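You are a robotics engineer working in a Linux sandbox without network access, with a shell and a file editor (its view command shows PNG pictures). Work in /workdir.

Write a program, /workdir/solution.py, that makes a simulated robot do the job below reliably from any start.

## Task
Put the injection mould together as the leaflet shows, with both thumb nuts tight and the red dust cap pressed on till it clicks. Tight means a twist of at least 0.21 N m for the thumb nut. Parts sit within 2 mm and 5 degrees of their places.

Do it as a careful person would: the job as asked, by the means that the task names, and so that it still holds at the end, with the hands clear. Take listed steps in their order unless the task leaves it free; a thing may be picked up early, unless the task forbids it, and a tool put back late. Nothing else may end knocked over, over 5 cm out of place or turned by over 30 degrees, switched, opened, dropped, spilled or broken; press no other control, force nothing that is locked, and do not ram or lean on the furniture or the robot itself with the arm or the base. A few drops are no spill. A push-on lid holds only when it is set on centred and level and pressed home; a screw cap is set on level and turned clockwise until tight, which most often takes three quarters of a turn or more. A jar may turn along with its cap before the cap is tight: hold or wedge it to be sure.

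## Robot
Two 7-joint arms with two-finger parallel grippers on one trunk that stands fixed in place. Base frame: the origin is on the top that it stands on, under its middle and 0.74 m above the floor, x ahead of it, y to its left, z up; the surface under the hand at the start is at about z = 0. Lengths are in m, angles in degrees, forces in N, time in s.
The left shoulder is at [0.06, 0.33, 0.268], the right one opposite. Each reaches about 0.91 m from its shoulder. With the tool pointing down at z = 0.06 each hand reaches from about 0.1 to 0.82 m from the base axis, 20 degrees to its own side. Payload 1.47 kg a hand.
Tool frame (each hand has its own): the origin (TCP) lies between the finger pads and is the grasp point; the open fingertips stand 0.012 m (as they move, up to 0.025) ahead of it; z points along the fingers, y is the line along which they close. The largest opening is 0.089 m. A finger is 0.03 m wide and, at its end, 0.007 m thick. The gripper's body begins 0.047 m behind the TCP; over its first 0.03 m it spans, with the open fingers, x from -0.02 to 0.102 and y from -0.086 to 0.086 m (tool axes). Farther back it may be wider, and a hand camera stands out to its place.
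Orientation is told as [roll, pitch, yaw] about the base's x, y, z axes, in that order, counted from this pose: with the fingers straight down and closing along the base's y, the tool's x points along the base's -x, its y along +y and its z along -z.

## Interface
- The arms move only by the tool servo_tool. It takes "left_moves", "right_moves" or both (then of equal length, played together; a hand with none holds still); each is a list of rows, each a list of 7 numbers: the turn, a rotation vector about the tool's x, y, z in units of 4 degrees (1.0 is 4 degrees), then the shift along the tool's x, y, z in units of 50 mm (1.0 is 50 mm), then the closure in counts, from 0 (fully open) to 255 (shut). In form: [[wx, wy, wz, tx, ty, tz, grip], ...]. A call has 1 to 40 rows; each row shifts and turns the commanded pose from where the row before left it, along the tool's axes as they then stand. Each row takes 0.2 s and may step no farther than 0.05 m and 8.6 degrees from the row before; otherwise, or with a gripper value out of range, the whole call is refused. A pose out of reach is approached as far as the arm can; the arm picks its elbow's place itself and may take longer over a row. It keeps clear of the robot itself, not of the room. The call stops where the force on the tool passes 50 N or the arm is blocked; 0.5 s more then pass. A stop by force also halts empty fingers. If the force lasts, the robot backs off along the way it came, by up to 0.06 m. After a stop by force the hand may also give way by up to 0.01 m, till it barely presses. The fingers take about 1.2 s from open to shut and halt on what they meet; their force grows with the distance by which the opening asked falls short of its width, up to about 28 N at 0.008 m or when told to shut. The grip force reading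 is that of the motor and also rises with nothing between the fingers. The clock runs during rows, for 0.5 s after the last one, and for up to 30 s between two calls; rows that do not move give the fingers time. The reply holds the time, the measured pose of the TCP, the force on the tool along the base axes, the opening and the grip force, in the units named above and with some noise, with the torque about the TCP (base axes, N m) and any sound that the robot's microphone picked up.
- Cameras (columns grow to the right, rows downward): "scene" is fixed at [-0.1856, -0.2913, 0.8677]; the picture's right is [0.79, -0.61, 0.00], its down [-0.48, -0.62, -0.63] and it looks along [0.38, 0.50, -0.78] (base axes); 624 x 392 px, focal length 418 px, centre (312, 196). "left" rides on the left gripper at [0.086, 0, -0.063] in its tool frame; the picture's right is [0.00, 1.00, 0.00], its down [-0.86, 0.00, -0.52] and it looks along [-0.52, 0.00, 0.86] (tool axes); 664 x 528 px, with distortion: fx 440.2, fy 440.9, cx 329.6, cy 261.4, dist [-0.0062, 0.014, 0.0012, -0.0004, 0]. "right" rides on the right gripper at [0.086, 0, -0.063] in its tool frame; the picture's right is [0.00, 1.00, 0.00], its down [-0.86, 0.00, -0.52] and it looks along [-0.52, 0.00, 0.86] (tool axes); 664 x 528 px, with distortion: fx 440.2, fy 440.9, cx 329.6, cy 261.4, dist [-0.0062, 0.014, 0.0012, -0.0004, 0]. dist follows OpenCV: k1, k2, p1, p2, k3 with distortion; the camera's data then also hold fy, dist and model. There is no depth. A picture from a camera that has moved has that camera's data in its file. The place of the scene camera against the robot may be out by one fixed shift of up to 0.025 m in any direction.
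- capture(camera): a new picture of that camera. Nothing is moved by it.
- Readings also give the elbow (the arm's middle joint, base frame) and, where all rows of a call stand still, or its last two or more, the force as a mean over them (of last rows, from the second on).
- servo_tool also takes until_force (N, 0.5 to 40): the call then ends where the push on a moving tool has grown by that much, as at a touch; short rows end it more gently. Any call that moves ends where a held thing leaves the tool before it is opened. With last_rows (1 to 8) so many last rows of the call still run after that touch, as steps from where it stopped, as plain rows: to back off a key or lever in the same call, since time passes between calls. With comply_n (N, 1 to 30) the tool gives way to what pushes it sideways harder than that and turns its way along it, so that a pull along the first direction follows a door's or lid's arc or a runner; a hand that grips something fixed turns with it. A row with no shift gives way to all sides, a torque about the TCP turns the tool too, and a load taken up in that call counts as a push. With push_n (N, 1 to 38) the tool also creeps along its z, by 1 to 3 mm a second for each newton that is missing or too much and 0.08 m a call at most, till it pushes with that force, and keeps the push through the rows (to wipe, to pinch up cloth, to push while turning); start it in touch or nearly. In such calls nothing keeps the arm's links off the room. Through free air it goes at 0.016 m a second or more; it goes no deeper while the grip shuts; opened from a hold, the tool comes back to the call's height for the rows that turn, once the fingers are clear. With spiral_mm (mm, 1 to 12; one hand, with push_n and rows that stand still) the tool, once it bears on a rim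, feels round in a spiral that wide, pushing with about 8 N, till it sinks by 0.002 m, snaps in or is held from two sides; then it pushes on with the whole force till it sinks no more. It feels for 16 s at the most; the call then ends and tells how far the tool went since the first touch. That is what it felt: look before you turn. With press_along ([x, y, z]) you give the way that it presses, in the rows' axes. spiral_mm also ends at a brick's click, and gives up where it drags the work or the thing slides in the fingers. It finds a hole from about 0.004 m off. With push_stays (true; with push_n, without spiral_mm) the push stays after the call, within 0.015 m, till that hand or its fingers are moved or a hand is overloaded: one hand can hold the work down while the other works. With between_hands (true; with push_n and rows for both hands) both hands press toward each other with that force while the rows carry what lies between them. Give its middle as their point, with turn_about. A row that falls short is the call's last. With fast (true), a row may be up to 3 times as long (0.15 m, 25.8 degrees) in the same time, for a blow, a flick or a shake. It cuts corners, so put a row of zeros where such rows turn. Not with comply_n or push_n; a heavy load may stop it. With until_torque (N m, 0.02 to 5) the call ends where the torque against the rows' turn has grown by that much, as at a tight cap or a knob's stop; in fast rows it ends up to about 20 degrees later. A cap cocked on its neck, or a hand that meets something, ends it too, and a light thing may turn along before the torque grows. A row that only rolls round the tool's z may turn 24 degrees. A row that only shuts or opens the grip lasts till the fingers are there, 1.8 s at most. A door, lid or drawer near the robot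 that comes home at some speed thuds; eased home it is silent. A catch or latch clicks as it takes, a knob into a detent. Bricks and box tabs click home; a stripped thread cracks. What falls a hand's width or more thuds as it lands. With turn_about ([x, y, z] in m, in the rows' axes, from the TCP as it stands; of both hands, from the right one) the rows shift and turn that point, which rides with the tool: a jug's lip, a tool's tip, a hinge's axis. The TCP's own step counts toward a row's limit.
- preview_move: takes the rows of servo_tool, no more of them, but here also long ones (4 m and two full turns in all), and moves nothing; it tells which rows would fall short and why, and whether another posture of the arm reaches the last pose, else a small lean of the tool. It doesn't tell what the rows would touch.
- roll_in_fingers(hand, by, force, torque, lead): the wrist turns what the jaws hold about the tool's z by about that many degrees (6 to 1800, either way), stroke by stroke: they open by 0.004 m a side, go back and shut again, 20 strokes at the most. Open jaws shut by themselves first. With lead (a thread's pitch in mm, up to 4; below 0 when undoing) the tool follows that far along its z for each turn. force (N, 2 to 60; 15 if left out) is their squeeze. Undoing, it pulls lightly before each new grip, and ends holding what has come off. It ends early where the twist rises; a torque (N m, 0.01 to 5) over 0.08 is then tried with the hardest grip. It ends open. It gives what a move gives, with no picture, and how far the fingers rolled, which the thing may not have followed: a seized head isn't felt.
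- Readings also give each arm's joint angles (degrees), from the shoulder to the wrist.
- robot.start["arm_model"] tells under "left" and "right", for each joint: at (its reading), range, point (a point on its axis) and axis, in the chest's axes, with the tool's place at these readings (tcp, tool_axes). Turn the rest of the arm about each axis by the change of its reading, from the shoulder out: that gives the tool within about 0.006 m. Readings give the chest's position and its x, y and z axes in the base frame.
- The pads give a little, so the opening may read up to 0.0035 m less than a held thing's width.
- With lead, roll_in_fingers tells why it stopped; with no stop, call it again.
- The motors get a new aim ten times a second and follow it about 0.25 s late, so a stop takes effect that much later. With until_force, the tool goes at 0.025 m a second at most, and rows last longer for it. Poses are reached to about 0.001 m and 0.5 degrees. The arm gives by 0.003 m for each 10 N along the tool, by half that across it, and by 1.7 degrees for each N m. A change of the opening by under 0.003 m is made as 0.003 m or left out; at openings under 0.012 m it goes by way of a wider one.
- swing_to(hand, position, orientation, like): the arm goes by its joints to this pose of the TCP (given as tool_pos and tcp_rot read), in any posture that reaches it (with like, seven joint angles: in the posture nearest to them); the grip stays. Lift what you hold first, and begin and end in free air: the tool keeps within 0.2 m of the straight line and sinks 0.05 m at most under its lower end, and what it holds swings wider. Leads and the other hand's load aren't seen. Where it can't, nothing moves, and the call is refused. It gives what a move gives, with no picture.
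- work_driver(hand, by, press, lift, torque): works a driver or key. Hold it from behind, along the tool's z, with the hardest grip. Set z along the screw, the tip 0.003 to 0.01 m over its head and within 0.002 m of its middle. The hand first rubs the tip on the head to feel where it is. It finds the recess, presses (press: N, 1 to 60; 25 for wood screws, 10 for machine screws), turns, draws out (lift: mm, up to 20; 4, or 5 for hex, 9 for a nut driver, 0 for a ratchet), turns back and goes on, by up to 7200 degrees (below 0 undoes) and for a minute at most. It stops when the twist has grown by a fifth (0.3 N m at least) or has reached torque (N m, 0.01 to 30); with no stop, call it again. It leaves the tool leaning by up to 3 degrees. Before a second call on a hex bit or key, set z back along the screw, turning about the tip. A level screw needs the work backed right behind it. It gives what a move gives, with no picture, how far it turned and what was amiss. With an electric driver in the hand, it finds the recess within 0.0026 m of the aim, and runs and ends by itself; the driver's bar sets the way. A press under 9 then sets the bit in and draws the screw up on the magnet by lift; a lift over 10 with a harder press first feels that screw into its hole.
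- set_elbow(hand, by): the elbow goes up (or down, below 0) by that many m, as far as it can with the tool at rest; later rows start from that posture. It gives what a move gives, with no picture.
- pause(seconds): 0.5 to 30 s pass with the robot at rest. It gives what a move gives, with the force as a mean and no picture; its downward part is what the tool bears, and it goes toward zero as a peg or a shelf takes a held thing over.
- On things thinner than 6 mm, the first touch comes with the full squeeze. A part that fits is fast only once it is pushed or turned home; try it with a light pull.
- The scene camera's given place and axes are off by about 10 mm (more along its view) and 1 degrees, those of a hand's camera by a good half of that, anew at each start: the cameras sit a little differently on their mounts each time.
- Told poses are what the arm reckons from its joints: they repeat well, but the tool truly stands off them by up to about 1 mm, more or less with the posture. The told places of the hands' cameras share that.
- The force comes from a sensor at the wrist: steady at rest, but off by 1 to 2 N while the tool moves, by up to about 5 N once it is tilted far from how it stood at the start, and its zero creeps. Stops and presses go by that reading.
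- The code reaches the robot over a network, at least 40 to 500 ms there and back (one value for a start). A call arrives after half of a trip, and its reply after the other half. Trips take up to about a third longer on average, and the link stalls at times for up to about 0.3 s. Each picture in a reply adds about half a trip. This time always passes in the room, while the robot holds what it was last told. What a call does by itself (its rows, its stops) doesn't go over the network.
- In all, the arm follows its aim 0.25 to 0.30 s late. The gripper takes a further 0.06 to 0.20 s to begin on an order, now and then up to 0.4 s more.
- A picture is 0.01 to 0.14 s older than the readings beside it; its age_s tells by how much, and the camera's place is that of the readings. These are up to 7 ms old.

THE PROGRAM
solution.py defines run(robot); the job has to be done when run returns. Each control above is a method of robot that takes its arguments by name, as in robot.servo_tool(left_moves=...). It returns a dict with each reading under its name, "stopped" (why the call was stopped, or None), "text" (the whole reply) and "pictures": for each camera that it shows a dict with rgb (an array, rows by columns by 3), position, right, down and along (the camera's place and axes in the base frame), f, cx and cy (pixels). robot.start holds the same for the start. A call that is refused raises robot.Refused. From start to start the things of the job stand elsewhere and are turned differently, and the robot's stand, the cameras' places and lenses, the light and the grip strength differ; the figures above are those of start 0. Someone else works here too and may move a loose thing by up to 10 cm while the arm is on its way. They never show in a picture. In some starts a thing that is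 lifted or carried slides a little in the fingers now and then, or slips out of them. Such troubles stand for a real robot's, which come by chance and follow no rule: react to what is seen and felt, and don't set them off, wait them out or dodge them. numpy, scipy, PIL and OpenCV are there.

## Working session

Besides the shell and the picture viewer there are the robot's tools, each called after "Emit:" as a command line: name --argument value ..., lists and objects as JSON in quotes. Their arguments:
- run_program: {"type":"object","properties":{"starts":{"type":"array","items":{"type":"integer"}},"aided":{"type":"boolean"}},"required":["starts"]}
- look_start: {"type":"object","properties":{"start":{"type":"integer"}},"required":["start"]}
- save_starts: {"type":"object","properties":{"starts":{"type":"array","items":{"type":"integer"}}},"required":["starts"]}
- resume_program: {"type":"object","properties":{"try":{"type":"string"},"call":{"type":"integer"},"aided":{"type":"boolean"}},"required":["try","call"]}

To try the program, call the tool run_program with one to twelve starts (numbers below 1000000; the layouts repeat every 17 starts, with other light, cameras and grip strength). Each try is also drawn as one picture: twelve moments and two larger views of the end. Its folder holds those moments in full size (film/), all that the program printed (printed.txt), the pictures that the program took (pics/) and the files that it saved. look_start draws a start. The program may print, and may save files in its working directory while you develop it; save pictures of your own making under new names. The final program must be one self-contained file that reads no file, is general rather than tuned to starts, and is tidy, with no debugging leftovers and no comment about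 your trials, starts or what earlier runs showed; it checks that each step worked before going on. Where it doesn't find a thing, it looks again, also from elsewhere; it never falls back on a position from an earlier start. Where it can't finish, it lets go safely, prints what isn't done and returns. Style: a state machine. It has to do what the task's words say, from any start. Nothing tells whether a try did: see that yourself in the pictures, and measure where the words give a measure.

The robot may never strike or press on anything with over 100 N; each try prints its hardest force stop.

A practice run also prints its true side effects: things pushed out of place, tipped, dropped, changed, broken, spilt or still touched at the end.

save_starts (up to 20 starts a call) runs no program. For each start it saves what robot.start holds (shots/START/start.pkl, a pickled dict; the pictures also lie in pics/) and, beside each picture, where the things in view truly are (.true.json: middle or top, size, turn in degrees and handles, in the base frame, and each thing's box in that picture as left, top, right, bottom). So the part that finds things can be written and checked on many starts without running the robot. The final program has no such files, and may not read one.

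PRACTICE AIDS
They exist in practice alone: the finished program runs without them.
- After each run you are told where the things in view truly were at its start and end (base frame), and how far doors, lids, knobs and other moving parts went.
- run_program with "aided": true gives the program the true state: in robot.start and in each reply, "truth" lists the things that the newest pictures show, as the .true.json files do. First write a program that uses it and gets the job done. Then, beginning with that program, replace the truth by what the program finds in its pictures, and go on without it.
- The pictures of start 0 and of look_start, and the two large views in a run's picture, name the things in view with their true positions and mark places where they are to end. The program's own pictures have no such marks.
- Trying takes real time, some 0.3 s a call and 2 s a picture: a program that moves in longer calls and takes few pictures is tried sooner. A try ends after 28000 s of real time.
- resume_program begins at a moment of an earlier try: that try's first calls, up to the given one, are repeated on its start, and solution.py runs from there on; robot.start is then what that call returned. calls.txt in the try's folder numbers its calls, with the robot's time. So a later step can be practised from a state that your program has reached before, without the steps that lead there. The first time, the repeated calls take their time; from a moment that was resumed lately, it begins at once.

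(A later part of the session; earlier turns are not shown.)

View /workdir/tmp/m.png

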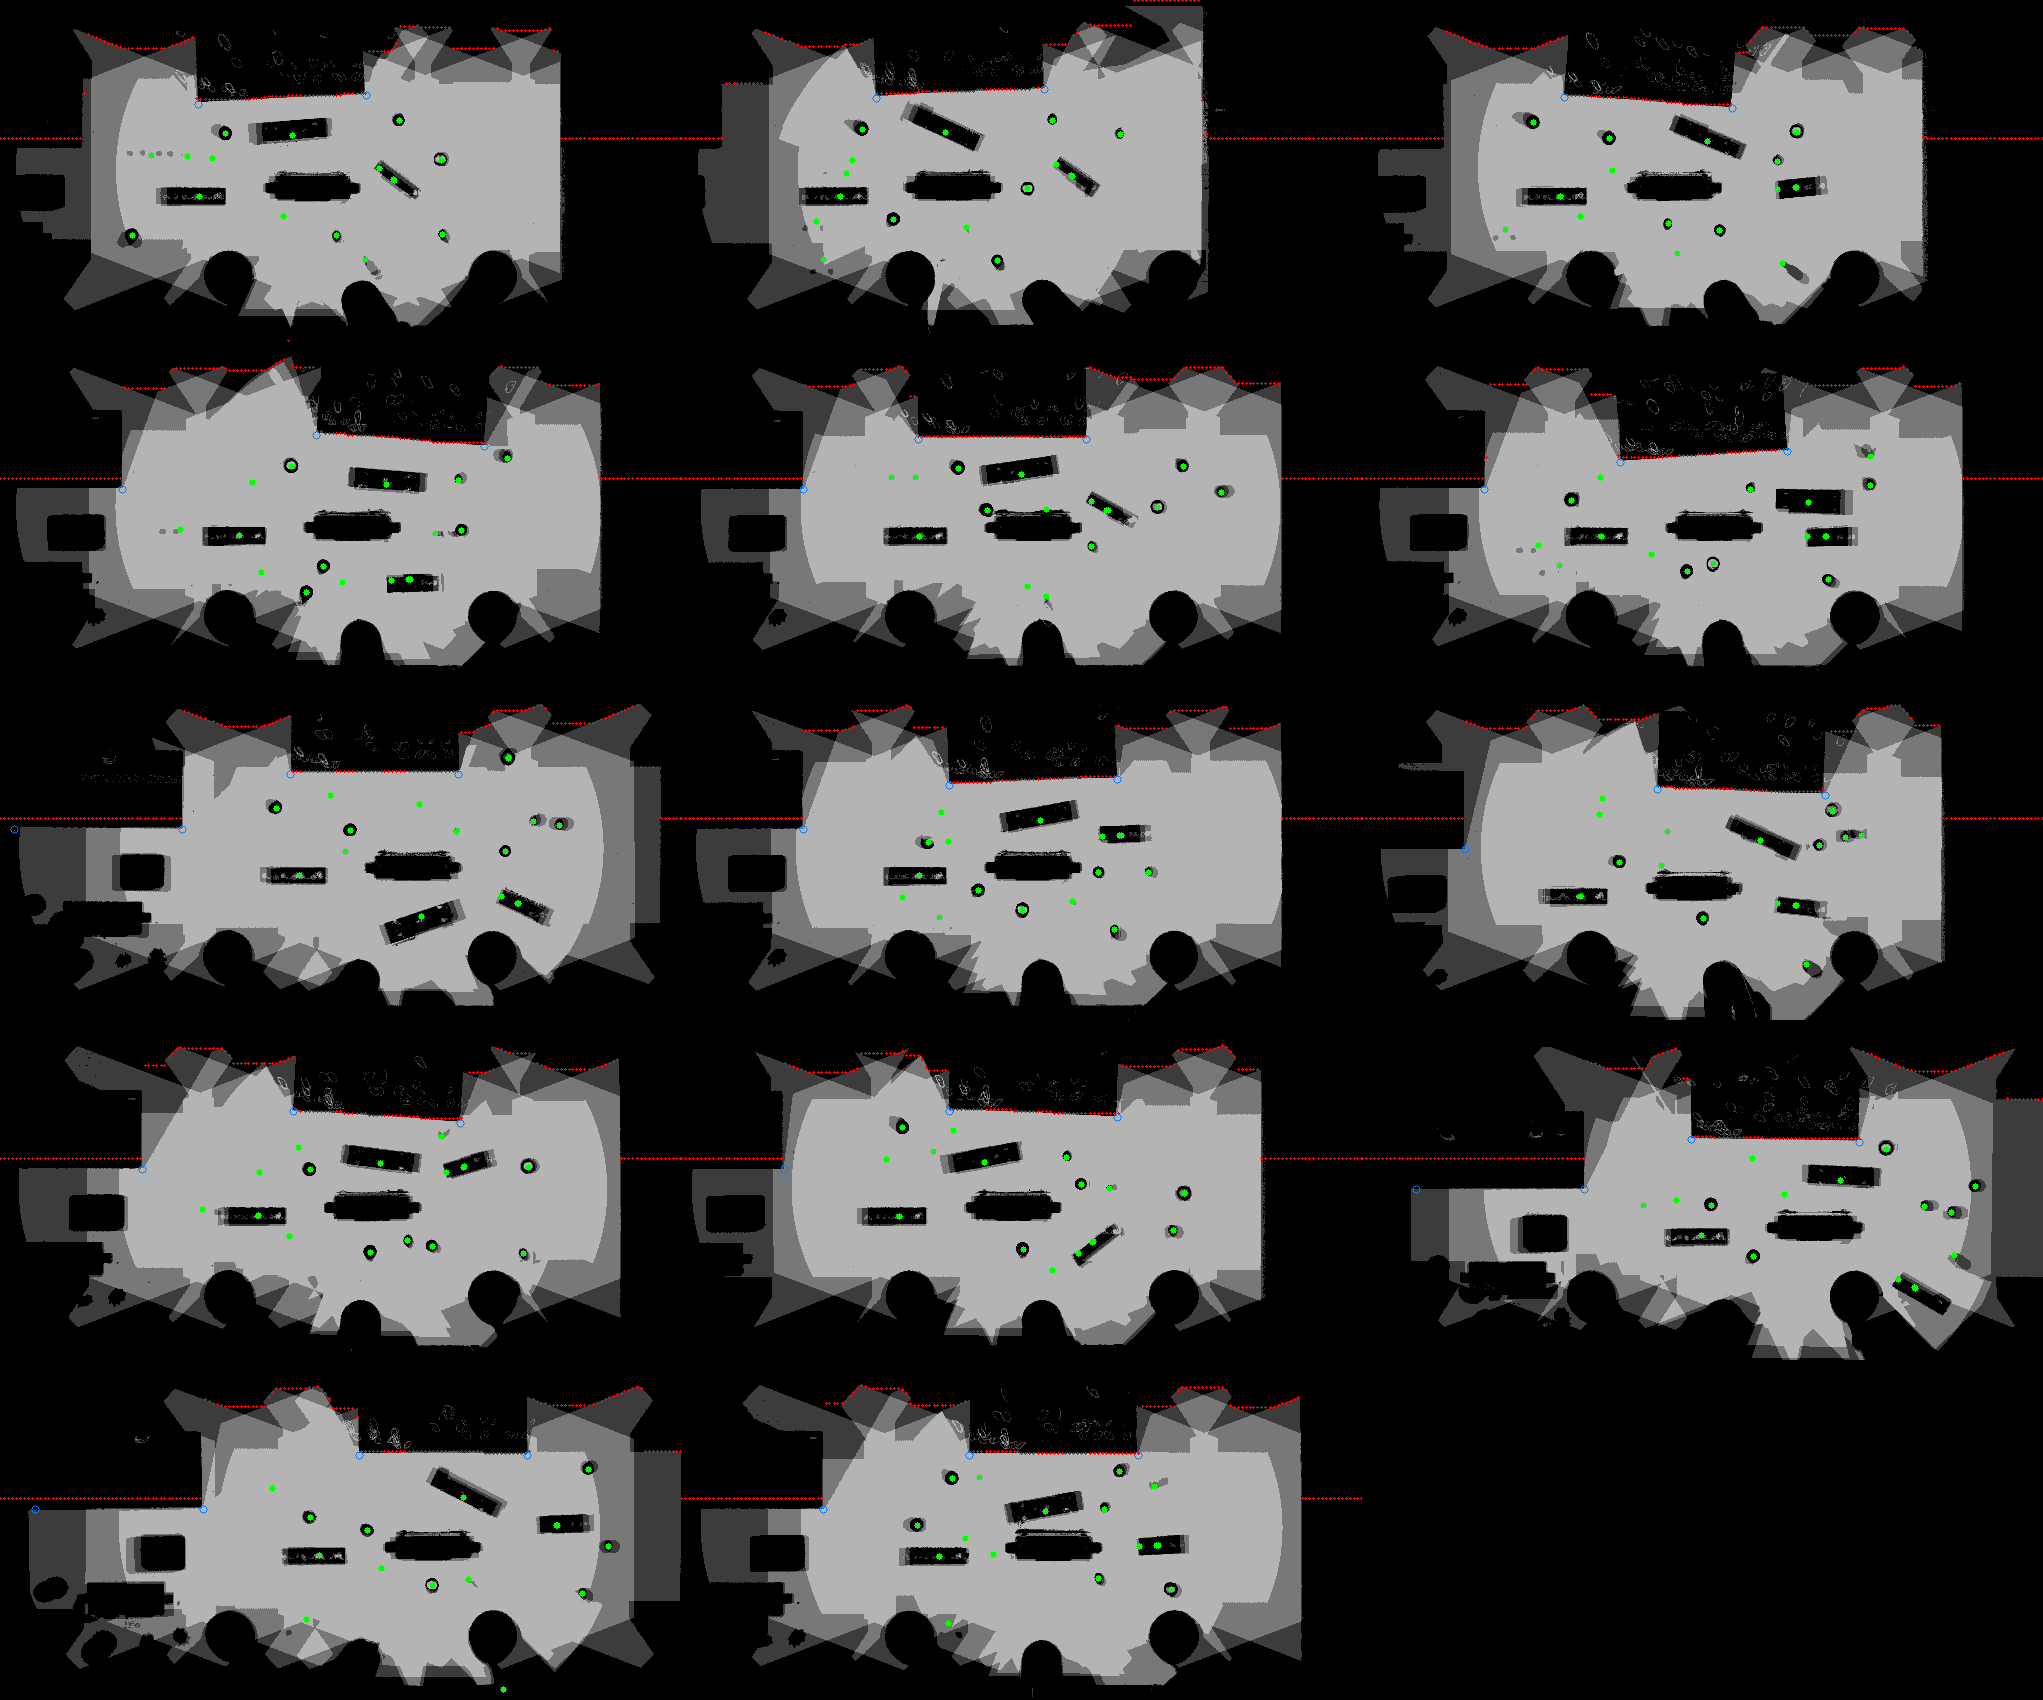

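```bash
cd /workdir && ls && wc -l src/*.py && cat build.sh && cat src/_head.py src/a_kin.py src/b_room.py
```

```text
__pycache__
asm0.py
asm1.py
build.sh
core.py
dev.py
ds.py
exp.py
expA.py
gather.py
mont.py
old
pics
runs
shots
show.py
shp.py
solution.py
src
start0
t1.py
t10.py
t11.py
t12.py
t13.py
t14.py
t15.py
t16.py
t17.py
t18.py
t19.py
t2.py
t20.py
t21.py
t22.py
t23.py
t3.py
t4.py
t5.py
t6.py
t7.py
t8.py
t9.py
tmp
vd.py
vis0.py
   16 src/_head.py
  186 src/a_kin.py
  157 src/b_room.py
   83 src/c_arm.py
  113 src/d_view.py
  133 src/e_shape.py
  133 src/f_search.py
  135 src/g_bench.py
  956 total
cd /workdir; python3 - <<'P'
import glob
parts=[open('src/_head.py').read().strip('\n')]+[open(f).read().strip('\n') for f in sorted(glob.glob('src/[a-z]_*.py'))]
open('core.py','w').write('\n\n\n'.join(parts)+'\n')
P
"""Assemble the injection mould with two arms and their hand cameras.

The program surveys the bench, calibrates both cameras on the mould's base, and then runs a
state machine for each part in the leaflet's order: find it, grasp it, carry it, insert it,
fasten it if need be, and check it in a picture.  A part that has been moved or dropped is
searched for again; one that has fallen over or is out of easy reach is first stood on a free spot.
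"""
from dataclasses import dataclass
from enum import Enum, auto

import cv2
import numpy as np
from scipy import ndimage
from scipy.optimize import least_squares
from scipy.spatial.distance import cdist
from scipy.spatial.transform import Rotation
# --------------------------------------------------------------------------
# Geometry helpers
# --------------------------------------------------------------------------
MM = 1e-3
UP = np.array([0.0, 0.0, 1.0])
DOWNWARD = np.diag([-1.0, 1.0, -1.0])


def spin(axis, angle):
    """Rotation matrices about axis 0, 1 or 2 for an array of angles."""
    angle = np.asarray(angle, float)
    out = np.zeros(angle.shape + (3, 3))
    i, j = (axis + 1) % 3, (axis + 2) % 3
    out[..., axis, axis] = 1.0
    out[..., i, i] = out[..., j, j] = np.cos(angle)
    out[..., j, i] = np.sin(angle)
    out[..., i, j] = -out[..., j, i]
    return out


def unit(v):
    return v / np.maximum(np.linalg.norm(v, axis=-1, keepdims=True), 1e-12)


def wrap(angle, period=2 * np.pi):
    return (angle + period / 2) % period - period / 2


def lifted(xy, z):
    return np.array([xy[0], xy[1], z])


def square(reach, step):
    """Level shifts on a square grid."""
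    line = np.arange(-round(reach / step), round(reach / step) + 1) * step
    return np.stack(np.meshgrid(line, line, [0.0], indexing="ij"), -1)[:, :, 0]


class Pose:
    """A rigid frame with origin p and axes in the columns of R."""

    def __init__(self, p=(0.0, 0.0, 0.0), R=np.eye(3)):
        self.p, self.R = np.array(p, float), np.array(R, float)

    def __matmul__(self, other):
        return Pose(self.p + self.R @ other.p, self.R @ other.R)

    def inverse(self):
        return Pose(-self.R.T @ self.p, self.R.T)

    def outward(self, points):
        return np.asarray(points) @ self.R.T + self.p

    def inward(self, points):
        return (np.asarray(points) - self.p) @ self.R

    def shifted(self, shift):
        return Pose(self.p + shift, self.R)

    def raised(self, height):
        return self.shifted(UP * height)

    def nudged(self, six):
        """Shifted and turned by a six-vector given in the frame's own axes."""
        return self @ Pose(six[:3], Rotation.from_rotvec(six[3:6]).as_matrix())

    @property
    def heading(self):
        """The direction of the x axis, or of the z axis' lean for a frame that has been tipped about y."""
        return np.arctan2(-self.R[0, 1], self.R[1, 1])

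    @property
    def tilt(self):
        return np.arccos(np.clip(self.R[2, 2], -1, 1))


def tool_axes(heading, lean=0.0):
    """Tool pointing down, its camera toward heading, its body leaning that way by lean."""
    return spin(2, heading) @ spin(1, lean) @ np.diag([1.0, -1.0, -1.0])


# --------------------------------------------------------------------------
# The arms: kinematics and a ball model of the robot
# --------------------------------------------------------------------------
SHOULDER = {"left": np.array([0.06, 0.33, 0.268]), "right": np.array([0.06, -0.33, 0.268])}
JOINT_SIGN = {"left": np.array([-1, 1, -1, 1, -1, 1, -1]), "right": np.ones(7)}
JOINT_LOW = np.radians([-175, -116, -175, -3, -175, -95, -175])
JOINT_HIGH = np.radians([175, 118, 175, 181, 175, 178, 175])
JOINT_AXIS = (2, 1, 2, 1, 2, 1, 2)
UPPER_ARM = np.array([0.0525, 0.0, 0.293])
FOREARM = np.array([-0.0775, 0.0, 0.3425])
WRIST_TO_TCP = np.array([-0.076, 0.0, 0.247])
OTHER = {"left": "right", "right": "left"}

# Balls (x, y, z, radius) in the frame that follows each joint; the last frame is the tool's.
LINK_BALLS = [np.array(balls) * MM for balls in (
    [(0, 10, -50, 48), (0, 10, 0, 50), (0, 50, 0, 48)],
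    [(0, 95, 0, 46), (0, 90, 50, 44), (0, 65, 100, 46), (0, 0, 110, 50), (0, 0, 160, 48)],
    [(10, 0, 215, 48), (52, 5, 285, 46), (52, -30, 293, 46)],
    [(0, -80, 0, 42), (-40, -70, 30, 40), (-77, -35, 55, 42), (-77, 0, 70, 42), (-77, 0, 120, 40),
     (-77, 0, 165, 40)],
    [(0, 0, -140, 40), (0, -45, -100, 30), (0, -72, -50, 26), (0, -65, 0, 38)],
    [(0, -10, 0, 40), (-38, 0, 0, 40), (-76, 0, -25, 42), (-76, 0, 10, 42), (-76, 0, 45, 42)],
    [(0, 0, -160, 42), (0, 16, -120, 40), (0, -16, -120, 40), (0, 22, -80, 36), (0, -22, -80, 36),
     (0, 35, -45, 26), (0, -35, -45, 26), (0, 15, -5, 22), (0, -15, -5, 22),
     (94, 0, -78, 24), (60, 0, -105, 12), (-45, 0, -110, 14)],
)]
LINK_OF_BALL = np.concatenate([[i] * len(balls) for i, balls in enumerate(LINK_BALLS)])
BALL_RADIUS = np.concatenate(LINK_BALLS)[:, 3]
MAY_TOUCH = np.argwhere(LINK_OF_BALL[None] - LINK_OF_BALL[:, None] >= 3)
TRUNK_BALLS = np.array(
    [(60, side * 330, z, 48) for side in (-1, 1) for z in (25, 60, 95, 130, 165)]
    + [(0, 0, 25, 52), (25, 0, 85, 32), (-20, 0, 85, 32), (-65, 0, 85, 32)]
    + [(-0.2 * z, 0, 100 + z, 30) for z in range(0, 700, 50)]) * MM


def link_frames(hand, q):
    """Origins and axes of the frames after each joint, for postures q of shape (n, 7)."""
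    p = np.tile(SHOULDER[hand], (len(q), 1))
    R = np.tile(np.eye(3), (len(q), 1, 1))
    frames = []
    for joint, step in enumerate((None, None, None, UPPER_ARM, FOREARM, None, WRIST_TO_TCP)):
        if step is not None:
            p = p + R @ step
        R = R @ spin(JOINT_AXIS[joint], q[:, joint] + (np.pi if joint == 6 else 0.0))
        frames.append((p, R))
    return frames


def arm_balls(hand, q):
    mirror = (1, JOINT_SIGN[hand][0], 1)
    return np.concatenate([p[:, None] + (balls[:, :3] * mirror) @ R.transpose(0, 2, 1)
                           for (p, R), balls in zip(link_frames(hand, q), LINK_BALLS)], axis=1)


def postures(hand, pose, step=np.radians(4)):
    """All postures within the joint ranges that reach a pose, sampled along the last joint."""
    inward = pose.inward(SHOULDER[hand])
    q7 = wrap(np.arctan2(-inward[1], inward[0]) + np.pi + np.arange(0, 2 * np.pi, step))
    R6 = pose.R @ spin(2, -q7 - np.pi)
    reach = pose.p - R6 @ WRIST_TO_TCP - SHOULDER[hand]
    upper, fore = np.linalg.norm(UPPER_ARM), np.linalg.norm(FOREARM)
    bend = ((reach ** 2).sum(1) - upper ** 2 - fore ** 2) / (2 * upper * fore)
    q4 = (np.arccos(np.clip(bend, -1, 1)) + np.arcsin(UPPER_ARM[0] / upper)
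          - np.arcsin(FOREARM[0] / fore))
    R34 = spin(1, q4)
    local, roll, line, pivot = unit(UPPER_ARM + R34 @ FOREARM), R34[..., 2], unit(reach), R6[..., 1]
    across = unit(np.cross(pivot, line))
    along = np.cross(across, pivot)
    share = (local * roll).sum(1) / np.maximum((along * line).sum(1), 1e-9)
    valid = (np.abs(bend) < 0.985) & (np.abs(share) < 1)

    def basis(first, second):
        third = unit(np.cross(first, second))
        return np.stack([first, np.cross(third, first), third], -1)

    found = []
    for side in (1, -1):
        axis = share[:, None] * along + side * np.sqrt(np.maximum(1 - share ** 2, 0))[:, None] * across
        R3 = basis(line, axis) @ basis(local, roll).transpose(0, 2, 1)
        R56 = (R3 @ R34).transpose(0, 2, 1) @ R6
        q5, q6 = np.arctan2(-R56[:, 0, 1], R56[:, 1, 1]), np.arctan2(-R56[:, 2, 0], R56[:, 2, 2])
        for flip in (1, -1):
            q1 = np.arctan2(flip * R3[:, 1, 2], flip * R3[:, 0, 2])
            q2 = flip * np.arccos(np.clip(R3[:, 2, 2], -1, 1))
            q3 = np.arctan2(flip * R3[:, 2, 1], -flip * R3[:, 2, 0])
            found.append(np.stack([q1, q2, q3, q4, q5, q6, q7], 1)[valid])
    q = np.concatenate(found)
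    return q[joint_room(q) > np.radians(3)]


def joint_room(q):
    return np.minimum(q - JOINT_LOW, JOINT_HIGH - q).min(-1)


def robot_clearance(hand, q, other_q):
    """Least gap between an arm in postures q and itself, the trunk and the other arm."""
    balls = arm_balls(hand, q)
    i, j = MAY_TOUCH.T
    own = np.linalg.norm(balls[:, i] - balls[:, j], axis=2) - BALL_RADIUS[i] - BALL_RADIUS[j]
    centres = np.concatenate([TRUNK_BALLS[:, :3], arm_balls(OTHER[hand], other_q[None])[0]])
    radii = np.concatenate([TRUNK_BALLS[:, 3], BALL_RADIUS])
    moving = LINK_OF_BALL >= 2
    gaps = cdist(balls[:, moving].reshape(-1, 3), centres) - radii
    gaps = gaps.min(1).reshape(len(q), -1) - BALL_RADIUS[moving]
    return np.minimum(own.min(1), gaps.min(1))
# --------------------------------------------------------------------------
# The gripper's shape, obstacles, and paths between postures
# --------------------------------------------------------------------------
FULL_OPENING = 0.0887
PAD_HALF_WIDTH, PAD_LENGTH = 0.015, 0.037
CLUTTER_Z = 0.095
TRAVEL_Z = 0.105
BODY_BALLS = LINK_BALLS[-1][[0, 1, 2, 3, 4, -3, -2, -1]]


def tip_reach(opening):
    """How far the fingertips stand ahead of the TCP; the fingers swing on 55 mm links."""
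    return 0.055 * np.sqrt(1 - ((opening / 2 - 0.0089) / 0.055) ** 2) - 0.030


def gripper_balls(opening):
    """Balls (x, y, z, radius) that outline the fingers, the body and the camera, in tool axes."""
    pad, tip = opening / 2 / MM, tip_reach(opening) / MM
    balls = [(x, side * (pad + out), tip - back, radius)
             for side in (-1, 1)
             for out, back, radius in ((3.5, 2.5, 3.5), (3.5, 8, 3.5), (3.5, 14, 3.5), (7, 24, 7),
                                       (7, 34, 7), (7, 44, 7), (16, 52, 12), (24, 66, 16))
             for x in np.linspace(radius - 15.5, 15.5 - radius, 5)]
    return np.concatenate([np.array(balls) * MM, BODY_BALLS + (0, 0, 0, 8 * MM)])


class Solid:
    """An obstacle: a box with half sizes along its frame's axes, its outline grown by a radius."""

    def __init__(self, pose, half, radius=0.0):
        self.pose, self.half, self.radius = pose, np.array(half, float), radius

    def distance(self, points):
        d = np.abs(self.pose.inward(points)) - self.half
        side = (np.linalg.norm(np.maximum(d[..., :2], 0), axis=-1)
                + np.minimum(d[..., :2].max(-1), 0) - self.radius)
        return (np.hypot(np.maximum(side, 0), np.maximum(d[..., 2], 0))
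                + np.minimum(np.maximum(side, d[..., 2]), 0))

    def hides(self, points, eye):
        """Whether the solid lies between each point and an eye."""
        start = self.pose.inward(points)
        way = self.pose.inward(eye) - start + 1e-12
        reach = self.half + (self.radius, self.radius, 0) - 0.1 * MM
        cuts = np.stack([(-reach - start) / way, (reach - start) / way])
        enter, leave = np.maximum(cuts.min(0).max(-1), 0), np.minimum(cuts.max(0).min(-1), 1)
        if not self.radius:
            return enter < leave
        nearest = np.clip(-(start * way)[..., :2].sum(-1) / (way[..., :2] ** 2).sum(-1), enter, leave)
        return (enter < leave) & (np.linalg.norm((start + nearest[..., None] * way)[..., :2], axis=-1) < reach[0])


class Backdrop:
    """What stands at the back of the bench: leaflets that lean away from their foot, and a wall."""

    def __init__(self, ys, foot, wall):
        self.ys, self.foot, self.wall = ys, foot, wall

    def distance(self, points):
        x, y, z = np.moveaxis(points, -1, 0)[..., None]
        ahead = np.minimum((self.foot - x) * np.cos(np.pi / 6) + np.minimum(z, 0.3) / 2, self.wall - x)
        return np.sqrt((np.maximum(ahead, 0) ** 2 + (y - self.ys) ** 2).min(-1))


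def gap_to(solids, centres, radii):
    """Least gap between balls (on the last axis but one) and some solids."""
    gap = np.full(centres.shape[:-2], np.inf)
    for solid in solids:
        gap = np.minimum(gap, (solid.distance(centres) - radii).min(-1))
    return gap


def posture_cost(q, clearance):
    """Low for a plain elbow-up posture that is well clear of the robot and of the joints' ends."""
    return (0.25 * np.abs(q[:, 2]) + 0.5 * np.abs(q[:, 4]) + 0.5 * np.maximum(np.abs(q[:, 0]) - 2, 0)
            + 8 * np.maximum(0.2 - joint_room(q), 0) + 60 * np.maximum(0.05 - clearance, 0))


def best_postures(hand, poses, other_q):
    """The cheapest run of like postures through poses that follow each other, with its cost."""
    runs, cost = None, None
    for pose in poses:
        q = postures(hand, pose)
        q = q[(np.abs(q[:, [2, 4]]).max(1) < 1.4) & (q[:, 5] > 0.2)]
        clearance = robot_clearance(hand, q, other_q) if len(q) else np.zeros(0)
        q, clearance = q[clearance > 0.02], clearance[clearance > 0.02]
        if not len(q):
            return None, np.inf
        if runs is None:
            runs, cost = q[:, None], posture_cost(q, clearance)
            continue
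        change = cdist(runs[:, -1], q)
        nearest = change.argmin(1)
        step = change.min(1)
        cost = np.maximum(cost, posture_cost(q, clearance)[nearest]) + 0.2 * step
        cost[step > 1.2] = np.inf
        runs = np.concatenate([runs, q[nearest, None]], axis=1)
    return runs[cost.argmin()], cost.min()


def plan_swing(hand, start, goal, other_q, walls, load):
    """Postures to swing through from start to goal, keeping the hand and its load high and clear."""
    carried = np.concatenate([LINK_BALLS[-1], gripper_balls(FULL_OPENING)[2::5], load])

    def margins(q):
        p, R = link_frames(hand, q)[-1]
        balls = p[:, None] + carried[:, :3] @ R.transpose(0, 2, 1)
        return np.stack([robot_clearance(hand, q, other_q) - 0.045,
                         gap_to(walls, balls, carried[:, 3]) - 0.03,
                         gap_to(walls, arm_balls(hand, q), BALL_RADIUS) - 0.03,
                         (balls[..., 2] - carried[:, 3]).min(1) - CLUTTER_Z,
                         0.1 * (-R[:, 2, 2] - 0.7)], 1)

    ends = np.array([start, goal])
    lacking = np.minimum(margins(ends), 0) - 0.003

    def line(a, b):
        return np.linspace(a, b, int(np.abs(b - a).max() / 0.08) + 3)

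    def is_clear(a, b):
        q = line(a, b)
        nearness = np.clip(2 - cdist(q, ends, "chebyshev") / 0.5, 0, 1)
        return (margins(q) >= (nearness[..., None] * lacking).min(1)).all()

    def legs(a, b):
        p = link_frames(hand, line(a, b))[-1][0]
        straight = np.linspace(p[0], p[-1], len(p))
        if np.linalg.norm(p - straight, axis=1).max() < 0.1 and p[:, 2].min() > p[[0, -1], 2].min() - 0.02:
            return [b]
        return legs(a, (a + b) / 2) + legs((a + b) / 2, b)

    chance = np.random.default_rng(0)
    trees = [[(start, None)], [(goal, None)]]
    path = [start, goal] if is_clear(start, goal) else None
    for attempt in range(600):
        if path:
            return [q for a, b in zip(path, path[1:]) for q in legs(a, b)]
        mix, spread = chance.uniform(0, 1), 0.15 + min(attempt / 200, 0.6)
        q = start + mix * (goal - start) + spread * chance.normal(size=7)
        q[[2, 4, 5]] = 0.3 * q[2], 0.3 * q[4], np.pi - q[1] - q[3]
        if joint_room(q) < 0.05 or margins(q[None]).min() < 0:
            continue
        joined = []
        for tree in trees:
            near = sorted(tree, key=lambda node: np.linalg.norm(node[0] - q))[:3]
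            parent = next((node for node in near if is_clear(node[0], q)), None)
            if parent is not None:
                tree.append((q, parent))
                joined.append(tree[-1])
        if len(joined) == 2:
            halves = [[], []]
            for half, node in zip(halves, joined):
                while node is not None:
                    half.append(node[0])
                    node = node[1]
            path = halves[0][::-1] + halves[1][1:]
    return None
```

```bash
cd /workdir && cat src/c_arm.py src/d_view.py src/e_shape.py
```

```text
# --------------------------------------------------------------------------
# One arm: readings, moves and its camera
# --------------------------------------------------------------------------
CAMERA_MOUNT = Pose([0.0861, 0.0, -0.063], spin(2, np.pi / 2) @ spin(0, np.radians(-31.15)))
PARKED = {"left": np.radians([100, 5, 0, 100, 0, 75, 0]), "right": np.radians([-100, 5, 0, 100, 0, 75, 0])}


class Setback(Exception):
    """A step did not work out; the state machine decides what to try next."""


class Arm:
    def __init__(self, robot, hand):
        self.robot, self.hand = robot, hand
        self.mount = CAMERA_MOUNT
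        self.bench_tone = None
        self.base = None
        self.counts = 0.0
        self.sounds = ""
        self.note(robot.start)
        self.aim = self.pose

    def note(self, reply):
        """Take the arm's state from a reply."""
        def read(name):
            return np.array(reply[f"{self.hand}_{name}"], float)

        turn = Rotation.from_euler("xyz", read("tcp_rot"), degrees=True).as_matrix()
        self.pose = Pose(read("tool_pos"), turn @ DOWNWARD)
        self.q = np.radians(read("joint angles")) * JOINT_SIGN[self.hand]
        self.opening = float(read("opening"))
        self.stopped, self.text = reply["stopped"], reply["text"]
        self.sounds += str(reply.get("heard") or "")

    def rows(self, goals, step):
        """Servo rows that lead along straight lines from the commanded pose through the goals."""
        rows, at = [], self.aim
        for goal in goals:
            turn = Rotation.from_matrix(at.R.T @ goal.R).as_rotvec()
            count = int(max(np.linalg.norm(goal.p - at.p) / step, np.linalg.norm(turn) / 0.1)) + 1
            for k in range(count):
                axes = at.R @ Rotation.from_rotvec(turn * k / count).as_matrix()
                shift = axes.T @ (goal.p - at.p) / count
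                rows.append([*np.degrees(turn / count) / 4, *shift / 0.05, self.counts])
            at = goal
        return [[float(value) for value in row] for row in rows]

    def can_follow(self, *goals):
        reply = self.robot.preview_move(**{f"{self.hand}_moves": self.rows(goals, 0.03)})
        return "fall short" not in reply["text"]

    def move(self, *goals, step=0.025, rest=0, **options):
        """Move straight through the goals; True if nothing stopped the move."""
        rows = self.rows(goals, step) + [[0.0] * 6 + [self.counts]] * rest
        self.note(self.robot.servo_tool(**{f"{self.hand}_moves": rows}, **options))
        self.aim = self.pose if self.stopped or "push_n" in options else goals[-1]
        return not self.stopped

    def grip(self, opening):
        self.counts = float(np.clip(255 * (1 - opening / FULL_OPENING), 0, 255))
        self.move(self.aim)

    def swing(self, q):
        p, R = (part[0] for part in link_frames(self.hand, q[None])[-1])
        self.note(self.robot.swing_to(
            hand=self.hand, position=p.tolist(),
            orientation=Rotation.from_matrix(R @ DOWNWARD).as_euler("xyz", degrees=True).tolist(),
            like=np.degrees(q * JOINT_SIGN[self.hand]).tolist()))
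        self.aim = self.pose if self.stopped else Pose(p, R)
        return not self.stopped

    def roll(self, **options):
        """Turn what lies between the jaws, stroke by stroke; the jaws end open."""
        self.note(self.robot.roll_in_fingers(hand=self.hand, **options))
        self.aim = self.pose
        self.counts = 255 * (1 - self.opening / FULL_OPENING)

    def look(self):
        """A picture with the arm at rest."""
        self.note(self.robot.pause(seconds=0.5))
        reply = self.robot.capture(camera=self.hand)
        self.sounds += str(reply.get("heard") or "")
        return View(self, reply["pictures"][self.hand])
# --------------------------------------------------------------------------
# Pictures: projection, edges and colours
# --------------------------------------------------------------------------
TONE_MIX = np.array([[1 / 3, 1 / 3, 1 / 3], [1, 0, -1], [-0.5, 1, -0.5]], np.float32)
EDGE_WEIGHT = np.array([1.0, 2.0, 2.0], np.float32)
EDGE_FLOOR = 0.02

# Ranges of lightness, warmth and greenness against the bench top's.
COLOURS = {
    "bench": [(-1.0, 0.5), (-0.08, 0.1), (-0.05, 0.05)],
    "steel": [(-0.8, 1.2), (-0.5, -0.14), (-0.15, 0.05)],
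    "white": [(-0.1, 0.8), (-0.19, -0.07), (-0.06, 0.03)],
    "black": [(-2.5, -0.15), (-0.6, -0.15), (-0.15, 0.05)],
    "copper": [(-2.0, 1.0), (0.15, 0.85), (-0.17, 0.06)],
    "brass": [(-2.0, 1.0), (0.25, 1.4), (0.08, 0.5)],
    "red": [(-2.0, 1.0), (0.2, 1.4), (-0.9, -0.2)],
}


def tone_of(rgb):
    """Lightness, warmth and greenness on a log scale, so that shade and colour cast only shift them."""
    return cv2.transform(cv2.log(rgb.astype(np.float32) + 15), TONE_MIX)


def edge_field(tone):
    """Edge directions as doubled angles in complex numbers, of size near 1 on a clear edge."""
    tone = cv2.GaussianBlur(tone, (0, 0), 1.0) * EDGE_WEIGHT
    slope = (cv2.Sobel(tone, -1, 1, 0) + 1j * cv2.Sobel(tone, -1, 0, 1)) / 8
    return ((slope ** 2).sum(2) / ((np.abs(slope) ** 2).sum(2) + EDGE_FLOOR ** 2)).astype(np.complex64)


class View:
    """A picture of a hand's camera, rid of distortion, with the pose of the tool that carries it."""

    def __init__(self, arm, picture):
        self.arm, self.tool, self.opening = arm, arm.pose, arm.opening
        self.focal = np.array([picture["f"], picture.get("fy", picture["f"])])
        self.centre = np.array([picture["cx"], picture["cy"]])
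        self.size = np.array(picture["rgb"].shape[1::-1])
        lens = np.array([[self.focal[0], 0, self.centre[0]], [0, self.focal[1], self.centre[1]], [0, 0, 1]])
        maps = cv2.initUndistortRectifyMap(lens, np.array(picture.get("dist", np.zeros(5)), float), None,
                                           lens, self.size.tolist(), cv2.CV_32FC1)
        self.rgb = cv2.remap(np.ascontiguousarray(picture["rgb"]), *maps, cv2.INTER_CUBIC,
                             borderMode=cv2.BORDER_REPLICATE)
        self.field = edge_field(tone_of(self.rgb))
        self.mount_camera()

    def mount_camera(self):
        """Place the camera by its arm's mount; mark the pixels of the fingers with 1, the border with 2."""
        self.camera = self.tool @ self.arm.mount
        self.cover = np.zeros(self.size[::-1], np.uint8)
        pad, tip = self.opening / 2, tip_reach(self.opening)
        for side in (-1, 1):
            corners = [(x, side * (pad + out * MM), tip - back * MM) for x in (-0.017, 0.017)
                       for out, back in ((-1, -1), (9, -1), (20, 18), (42, 50), (-4, 50))]
            pixels = self.project(self.tool.outward(corners)).astype(np.int32)
            cv2.fillConvexPoly(self.cover, cv2.convexHull(pixels), 1)
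        cv2.rectangle(self.cover, (0, 0), (self.size - 1).tolist(), 2, 5)

    def project(self, points, camera=None):
        local = (camera or self.camera).inward(points)
        return local[..., :2] / np.maximum(local[..., 2:], 1e-3) * self.focal + self.centre

    def at(self, image, pixels):
        column, row = np.moveaxis(np.clip(np.rint(pixels), 0, self.size - 1).astype(int), -1, 0)
        return image[row, column]

    def sees(self, points, pixels):
        """Whether points lie in the picture and not behind a finger."""
        cover = self.at(self.cover, pixels)
        between = np.abs((points - self.tool.p) @ self.tool.R[:, 1]) < self.opening / 2 - 0.5 * MM
        return (cover == 0) | ((cover == 1) & between)

    def usual_tone(self):
        return np.median(tone_of(self.rgb)[self.cover == 0], axis=0)

    def shows(self, colour):
        """The pixels that have a colour."""
        low, high = (np.array(COLOURS[colour]).T + self.arm.bench_tone).astype(np.float32)
        return cv2.inRange(tone_of(cv2.blur(self.rgb, (3, 3))), low, high) > 0

    def normals(self, points, tangents):
        """The pixels of points on a curve, and the curve's normals there."""
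        pixels = self.project(points)
        along = unit(self.project(points + 0.1 * MM * tangents) - pixels)
        return pixels, along[..., ::-1] * (1, -1)

    def edges_near(self, pixels, normals, reach):
        """The clearest edge across each normal within some pixels, and how clear it is."""
        offsets = np.arange(-reach - 3, reach + 3.01, 0.5)
        places = pixels[:, None] + offsets[:, None] * normals[:, None]
        aside = normals[:, None, ::-1] * (1, -1)
        profile = tone_of(np.mean([cv2.remap(self.rgb, (places + k * aside).astype(np.float32), None,
                                             cv2.INTER_LINEAR, borderMode=cv2.BORDER_REPLICATE)
                                   for k in (-1, 0, 1)], axis=0))
        slope = 2 * ndimage.gaussian_filter1d(profile * EDGE_WEIGHT, 1.6, axis=1, order=1)
        slope, offsets = np.linalg.norm(slope, axis=2)[:, 5:-5], offsets[6:-6]
        before, here, after = slope[:, :-2], slope[:, 1:-1], slope[:, 2:]
        clearness = here / (here + 2 * EDGE_FLOOR) * (here >= before) * (here >= after)
        best = np.arange(len(pixels)), (clearness * (1 - 0.5 * (offsets / reach) ** 2)).argmax(1)
        between = 0.25 * (before - after) / np.minimum(before - 2 * here + after, -1e-9)
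        return pixels + (offsets[best[1]] + np.clip(between[best], -0.5, 0.5))[:, None] * normals, clearness[best]


def colour_votes(views, colour, points):
    """How many views show a colour at each of some points, and how many see the point."""
    shown, seen = np.zeros((2, *points.shape[:-1]), np.float32)
    for view in views:
        pixels = view.project(points)
        sees = view.sees(points, pixels) & (np.linalg.norm(points - view.camera.p, axis=-1) < 0.6)
        shown += sees & view.at(view.shows(colour), pixels)
        seen += sees
    return shown, seen
# --------------------------------------------------------------------------
# The things of the job
# --------------------------------------------------------------------------
class Kind:
    """A kind of thing, in mm over its foot: round tiers (radius, low, high) or a slab (x, y, z sizes),
    further rims (x, y, z, radius) that show as edges, and the tilts in degrees at which it can rest."""

    def __init__(self, name, colour, count, tiers=(), slab=None, rims=(), tilts=(0,), spacing=1.5):
        self.name, self.colour, self.count, self.spacing = name, colour, count, spacing * MM
        self.tiers, self.tilts = np.array(tiers).reshape(-1, 3) * MM, np.radians(tilts)
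        self.is_round = slab is None
        self.blocks = [((low + high) / 2, (0, 0, (high - low) / 2), radius) for radius, low, high in self.tiers]
        self.grips = [(2 * radius, low, high) for radius, low, high in self.tiers]
        circles = [*np.array(rims).reshape(-1, 4) * MM]
        circles += [(0, 0, z, radius) for radius, *ends in self.tiers for z in ends]
        curves = []
        for x, y, z, radius in circles:
            turns = spin(2, np.linspace(0, 2 * np.pi, int(2 * np.pi * radius / self.spacing), endpoint=False))
            curves.append(((x, y, z) + radius * turns[..., 0], turns[..., 1]))
        if slab:
            half = np.array(slab) / 2 * MM
            self.blocks, self.grips = [(half[2], half, 0.0)], [(2 * half[0], 0.0, 2 * half[2])]
            corners = half * [(1, 1, 2), (-1, 1, 2), (-1, -1, 2), (1, -1, 2)]
            curves += [self.line(a, b) for a, b in zip(corners, np.roll(corners, 1, 0))]
        self.points, self.tangents = map(np.concatenate, zip(*curves))
        self.hull = np.concatenate([self.points, self.points * (1, 1, 0)] if slab else [self.points])
        self.height = self.points[:, 2].max()
        self.middle = UP * self.height / 2

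    def line(self, a, b):
        points = np.linspace(a, b, int(np.linalg.norm(b - a) / self.spacing) + 3)[1:-1]
        return points, np.tile(unit(b - a), (len(points), 1))

    def solids(self, pose):
        return [Solid(pose @ Pose(UP * middle), half, radius) for middle, half, radius in self.blocks]

    def lowest(self, pose):
        return pose.outward(self.hull)[:, 2].min()

    def resting(self, axes, spot):
        """The pose with given axes that has its middle over a spot and rests at the spot's height."""
        return Pose(lifted(spot - axes @ self.middle, spot[2] - self.lowest(Pose(R=axes))), axes)

    def outline(self, pose, eye, others=()):
        """Points and tangents, in the thing's frame, of the edges that an eye can see."""
        x, y, _ = pose.inward(eye)
        curves = [(self.points, self.tangents)]
        for radius, low, high in self.tiers:
            for side in (-1, 1):
                grazing = np.arctan2(y, x) + side * np.arccos(radius / max(np.hypot(x, y), radius))
                foot = radius * spin(2, grazing)[:, 0]
                curves.append(self.line(lifted(foot, low), lifted(foot, high)))
        points, tangents = map(np.concatenate, zip(*curves))
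        for solid in [*(self.solids(pose) if self.is_round else ()), *others]:
            shown = ~solid.hides(pose.outward(points), eye)
            points, tangents = points[shown], tangents[shown]
        return points, tangents


def mirrored(x, y):
    return sorted({(a * x, b * y) for a in (1, -1) for b in (1, -1)}, reverse=True)


def holes(z, *patterns):
    """Both rims of chamfered holes (x, y, radius, chamfer), mirrored about both axes."""
    return [(*place, z - cut, radius - cut) for x, y, radius, chamfer in patterns
            for place in mirrored(x, y) for cut in sorted({0, chamfer})]


def bores(*circles):
    return [(0, 0, z, radius) for z, radius in circles]


BASE = Kind("mould base", "steel", 1, slab=(72, 200, 30), spacing=3,
            rims=holes(30, (0, 27, 18.2, 1), (16, 56, 7.2, 1)))
PLATE = Kind("cavity plate", "steel", 1, slab=(58, 200, 20), spacing=2,
             rims=holes(20, (0, 0, 7, 0.8), (0, 27, 4.8, 0.6), (16, 56, 7, 0.8), (0, 83, 5.2, 0.8)))
PILLAR_BLOCK = Kind("pillar block", "white", 1, slab=(44, 179, 16), spacing=2,
                    rims=holes(16, (0, 22.5, 6.8, 0), (0, 67.5, 6.8, 0)))
PIN_BLOCK = Kind("pin block", "white", 1, slab=(44, 140, 16), spacing=2)
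INSERT = Kind("core insert", "copper", 2, [(17, 0.8, 18), (12.4, 18, 31)], tilts=(0, 90, 180),
              rims=bores((32, 11.4), (32, 5.1), (0, 4.2)))
PIN = Kind("core pin", "black", 2, [(4, 1, 43)], rims=bores((44, 2.9), (0, 2.9)), tilts=(0, 90), spacing=1)
PILLAR = Kind("guide pillar", "steel", 4, [(6, 1.8, 40.2)], rims=bores((42, 4.2), (0, 4.2)), tilts=(0, 90),
              spacing=1)
NUT = Kind("thumb nut", "brass", 2, [(8, 0, 8), (14.1, 9, 17.3)], tilts=(0, 54, 90, 180),
           rims=bores((18, 13.6), (18, 4.2), (0, 4.2)))
BUSH = Kind("sprue bush", "brass", 1, [(5.9, 1.5, 19.5), (10.9, 19.6, 39)], tilts=(0, 90, 180),
            rims=bores((40, 9.9), (0, 4.5)))
RING = Kind("locating ring", "black", 1, [(18.9, 0, 10)], rims=bores((10, 12), (0, 12)), tilts=(0, 90))
CAP = Kind("dust cap", "red", 1, [(13.9, 0, 11.5)], rims=bores((12.5, 13), (0, 11.3)), tilts=(0, 90, 180))
SLABS = (PLATE, PILLAR_BLOCK, PIN_BLOCK)
ROUND_PARTS = (CAP, INSERT, BUSH, NUT, RING, PIN, PILLAR)
PIN_SUNK = 11 * MM


@dataclass(eq=False)
class Thing:
    kind: Kind
    pose: Pose

    @property
    def middle(self):
        return self.pose.outward(self.kind.middle)

    @property
    def solids(self):
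        return self.kind.solids(self.pose)


@dataclass(eq=False)
class Seat:
    """A part's place in the mould's frame, with the heights of its foot where it enters, where it
    comes to rest and where it is home, and the least height of the fingertips over its foot."""
    kind: Kind
    x: float
    y: float
    entry: float
    rest: float
    home: float
    tip: float

    def pose(self, base, z):
        return base @ Pose((self.x, self.y, z))


def leaflet_order():
    steps = [(INSERT, (0, 27), 30, 12, 12, 20), (PIN, (0, 27), 44, 12, 12, 34),
             (PILLAR, (16, 56), 30, 12, 12, 27), (PLATE, (0, 0), 66, 30, 30, 3),
             (NUT, (0, 83), 66, 58, 50, 5), (BUSH, (0, 0), 50, 30.5, 30.5, 23),
             (RING, (0, 0), 71, 50, 50, 2), (CAP, (0, 0), 71, 62, 60.5, 2)]
    return [Seat(kind, *np.array([*place, *heights]) * MM)
            for kind, pattern, *heights in steps for place in mirrored(*pattern)]
```

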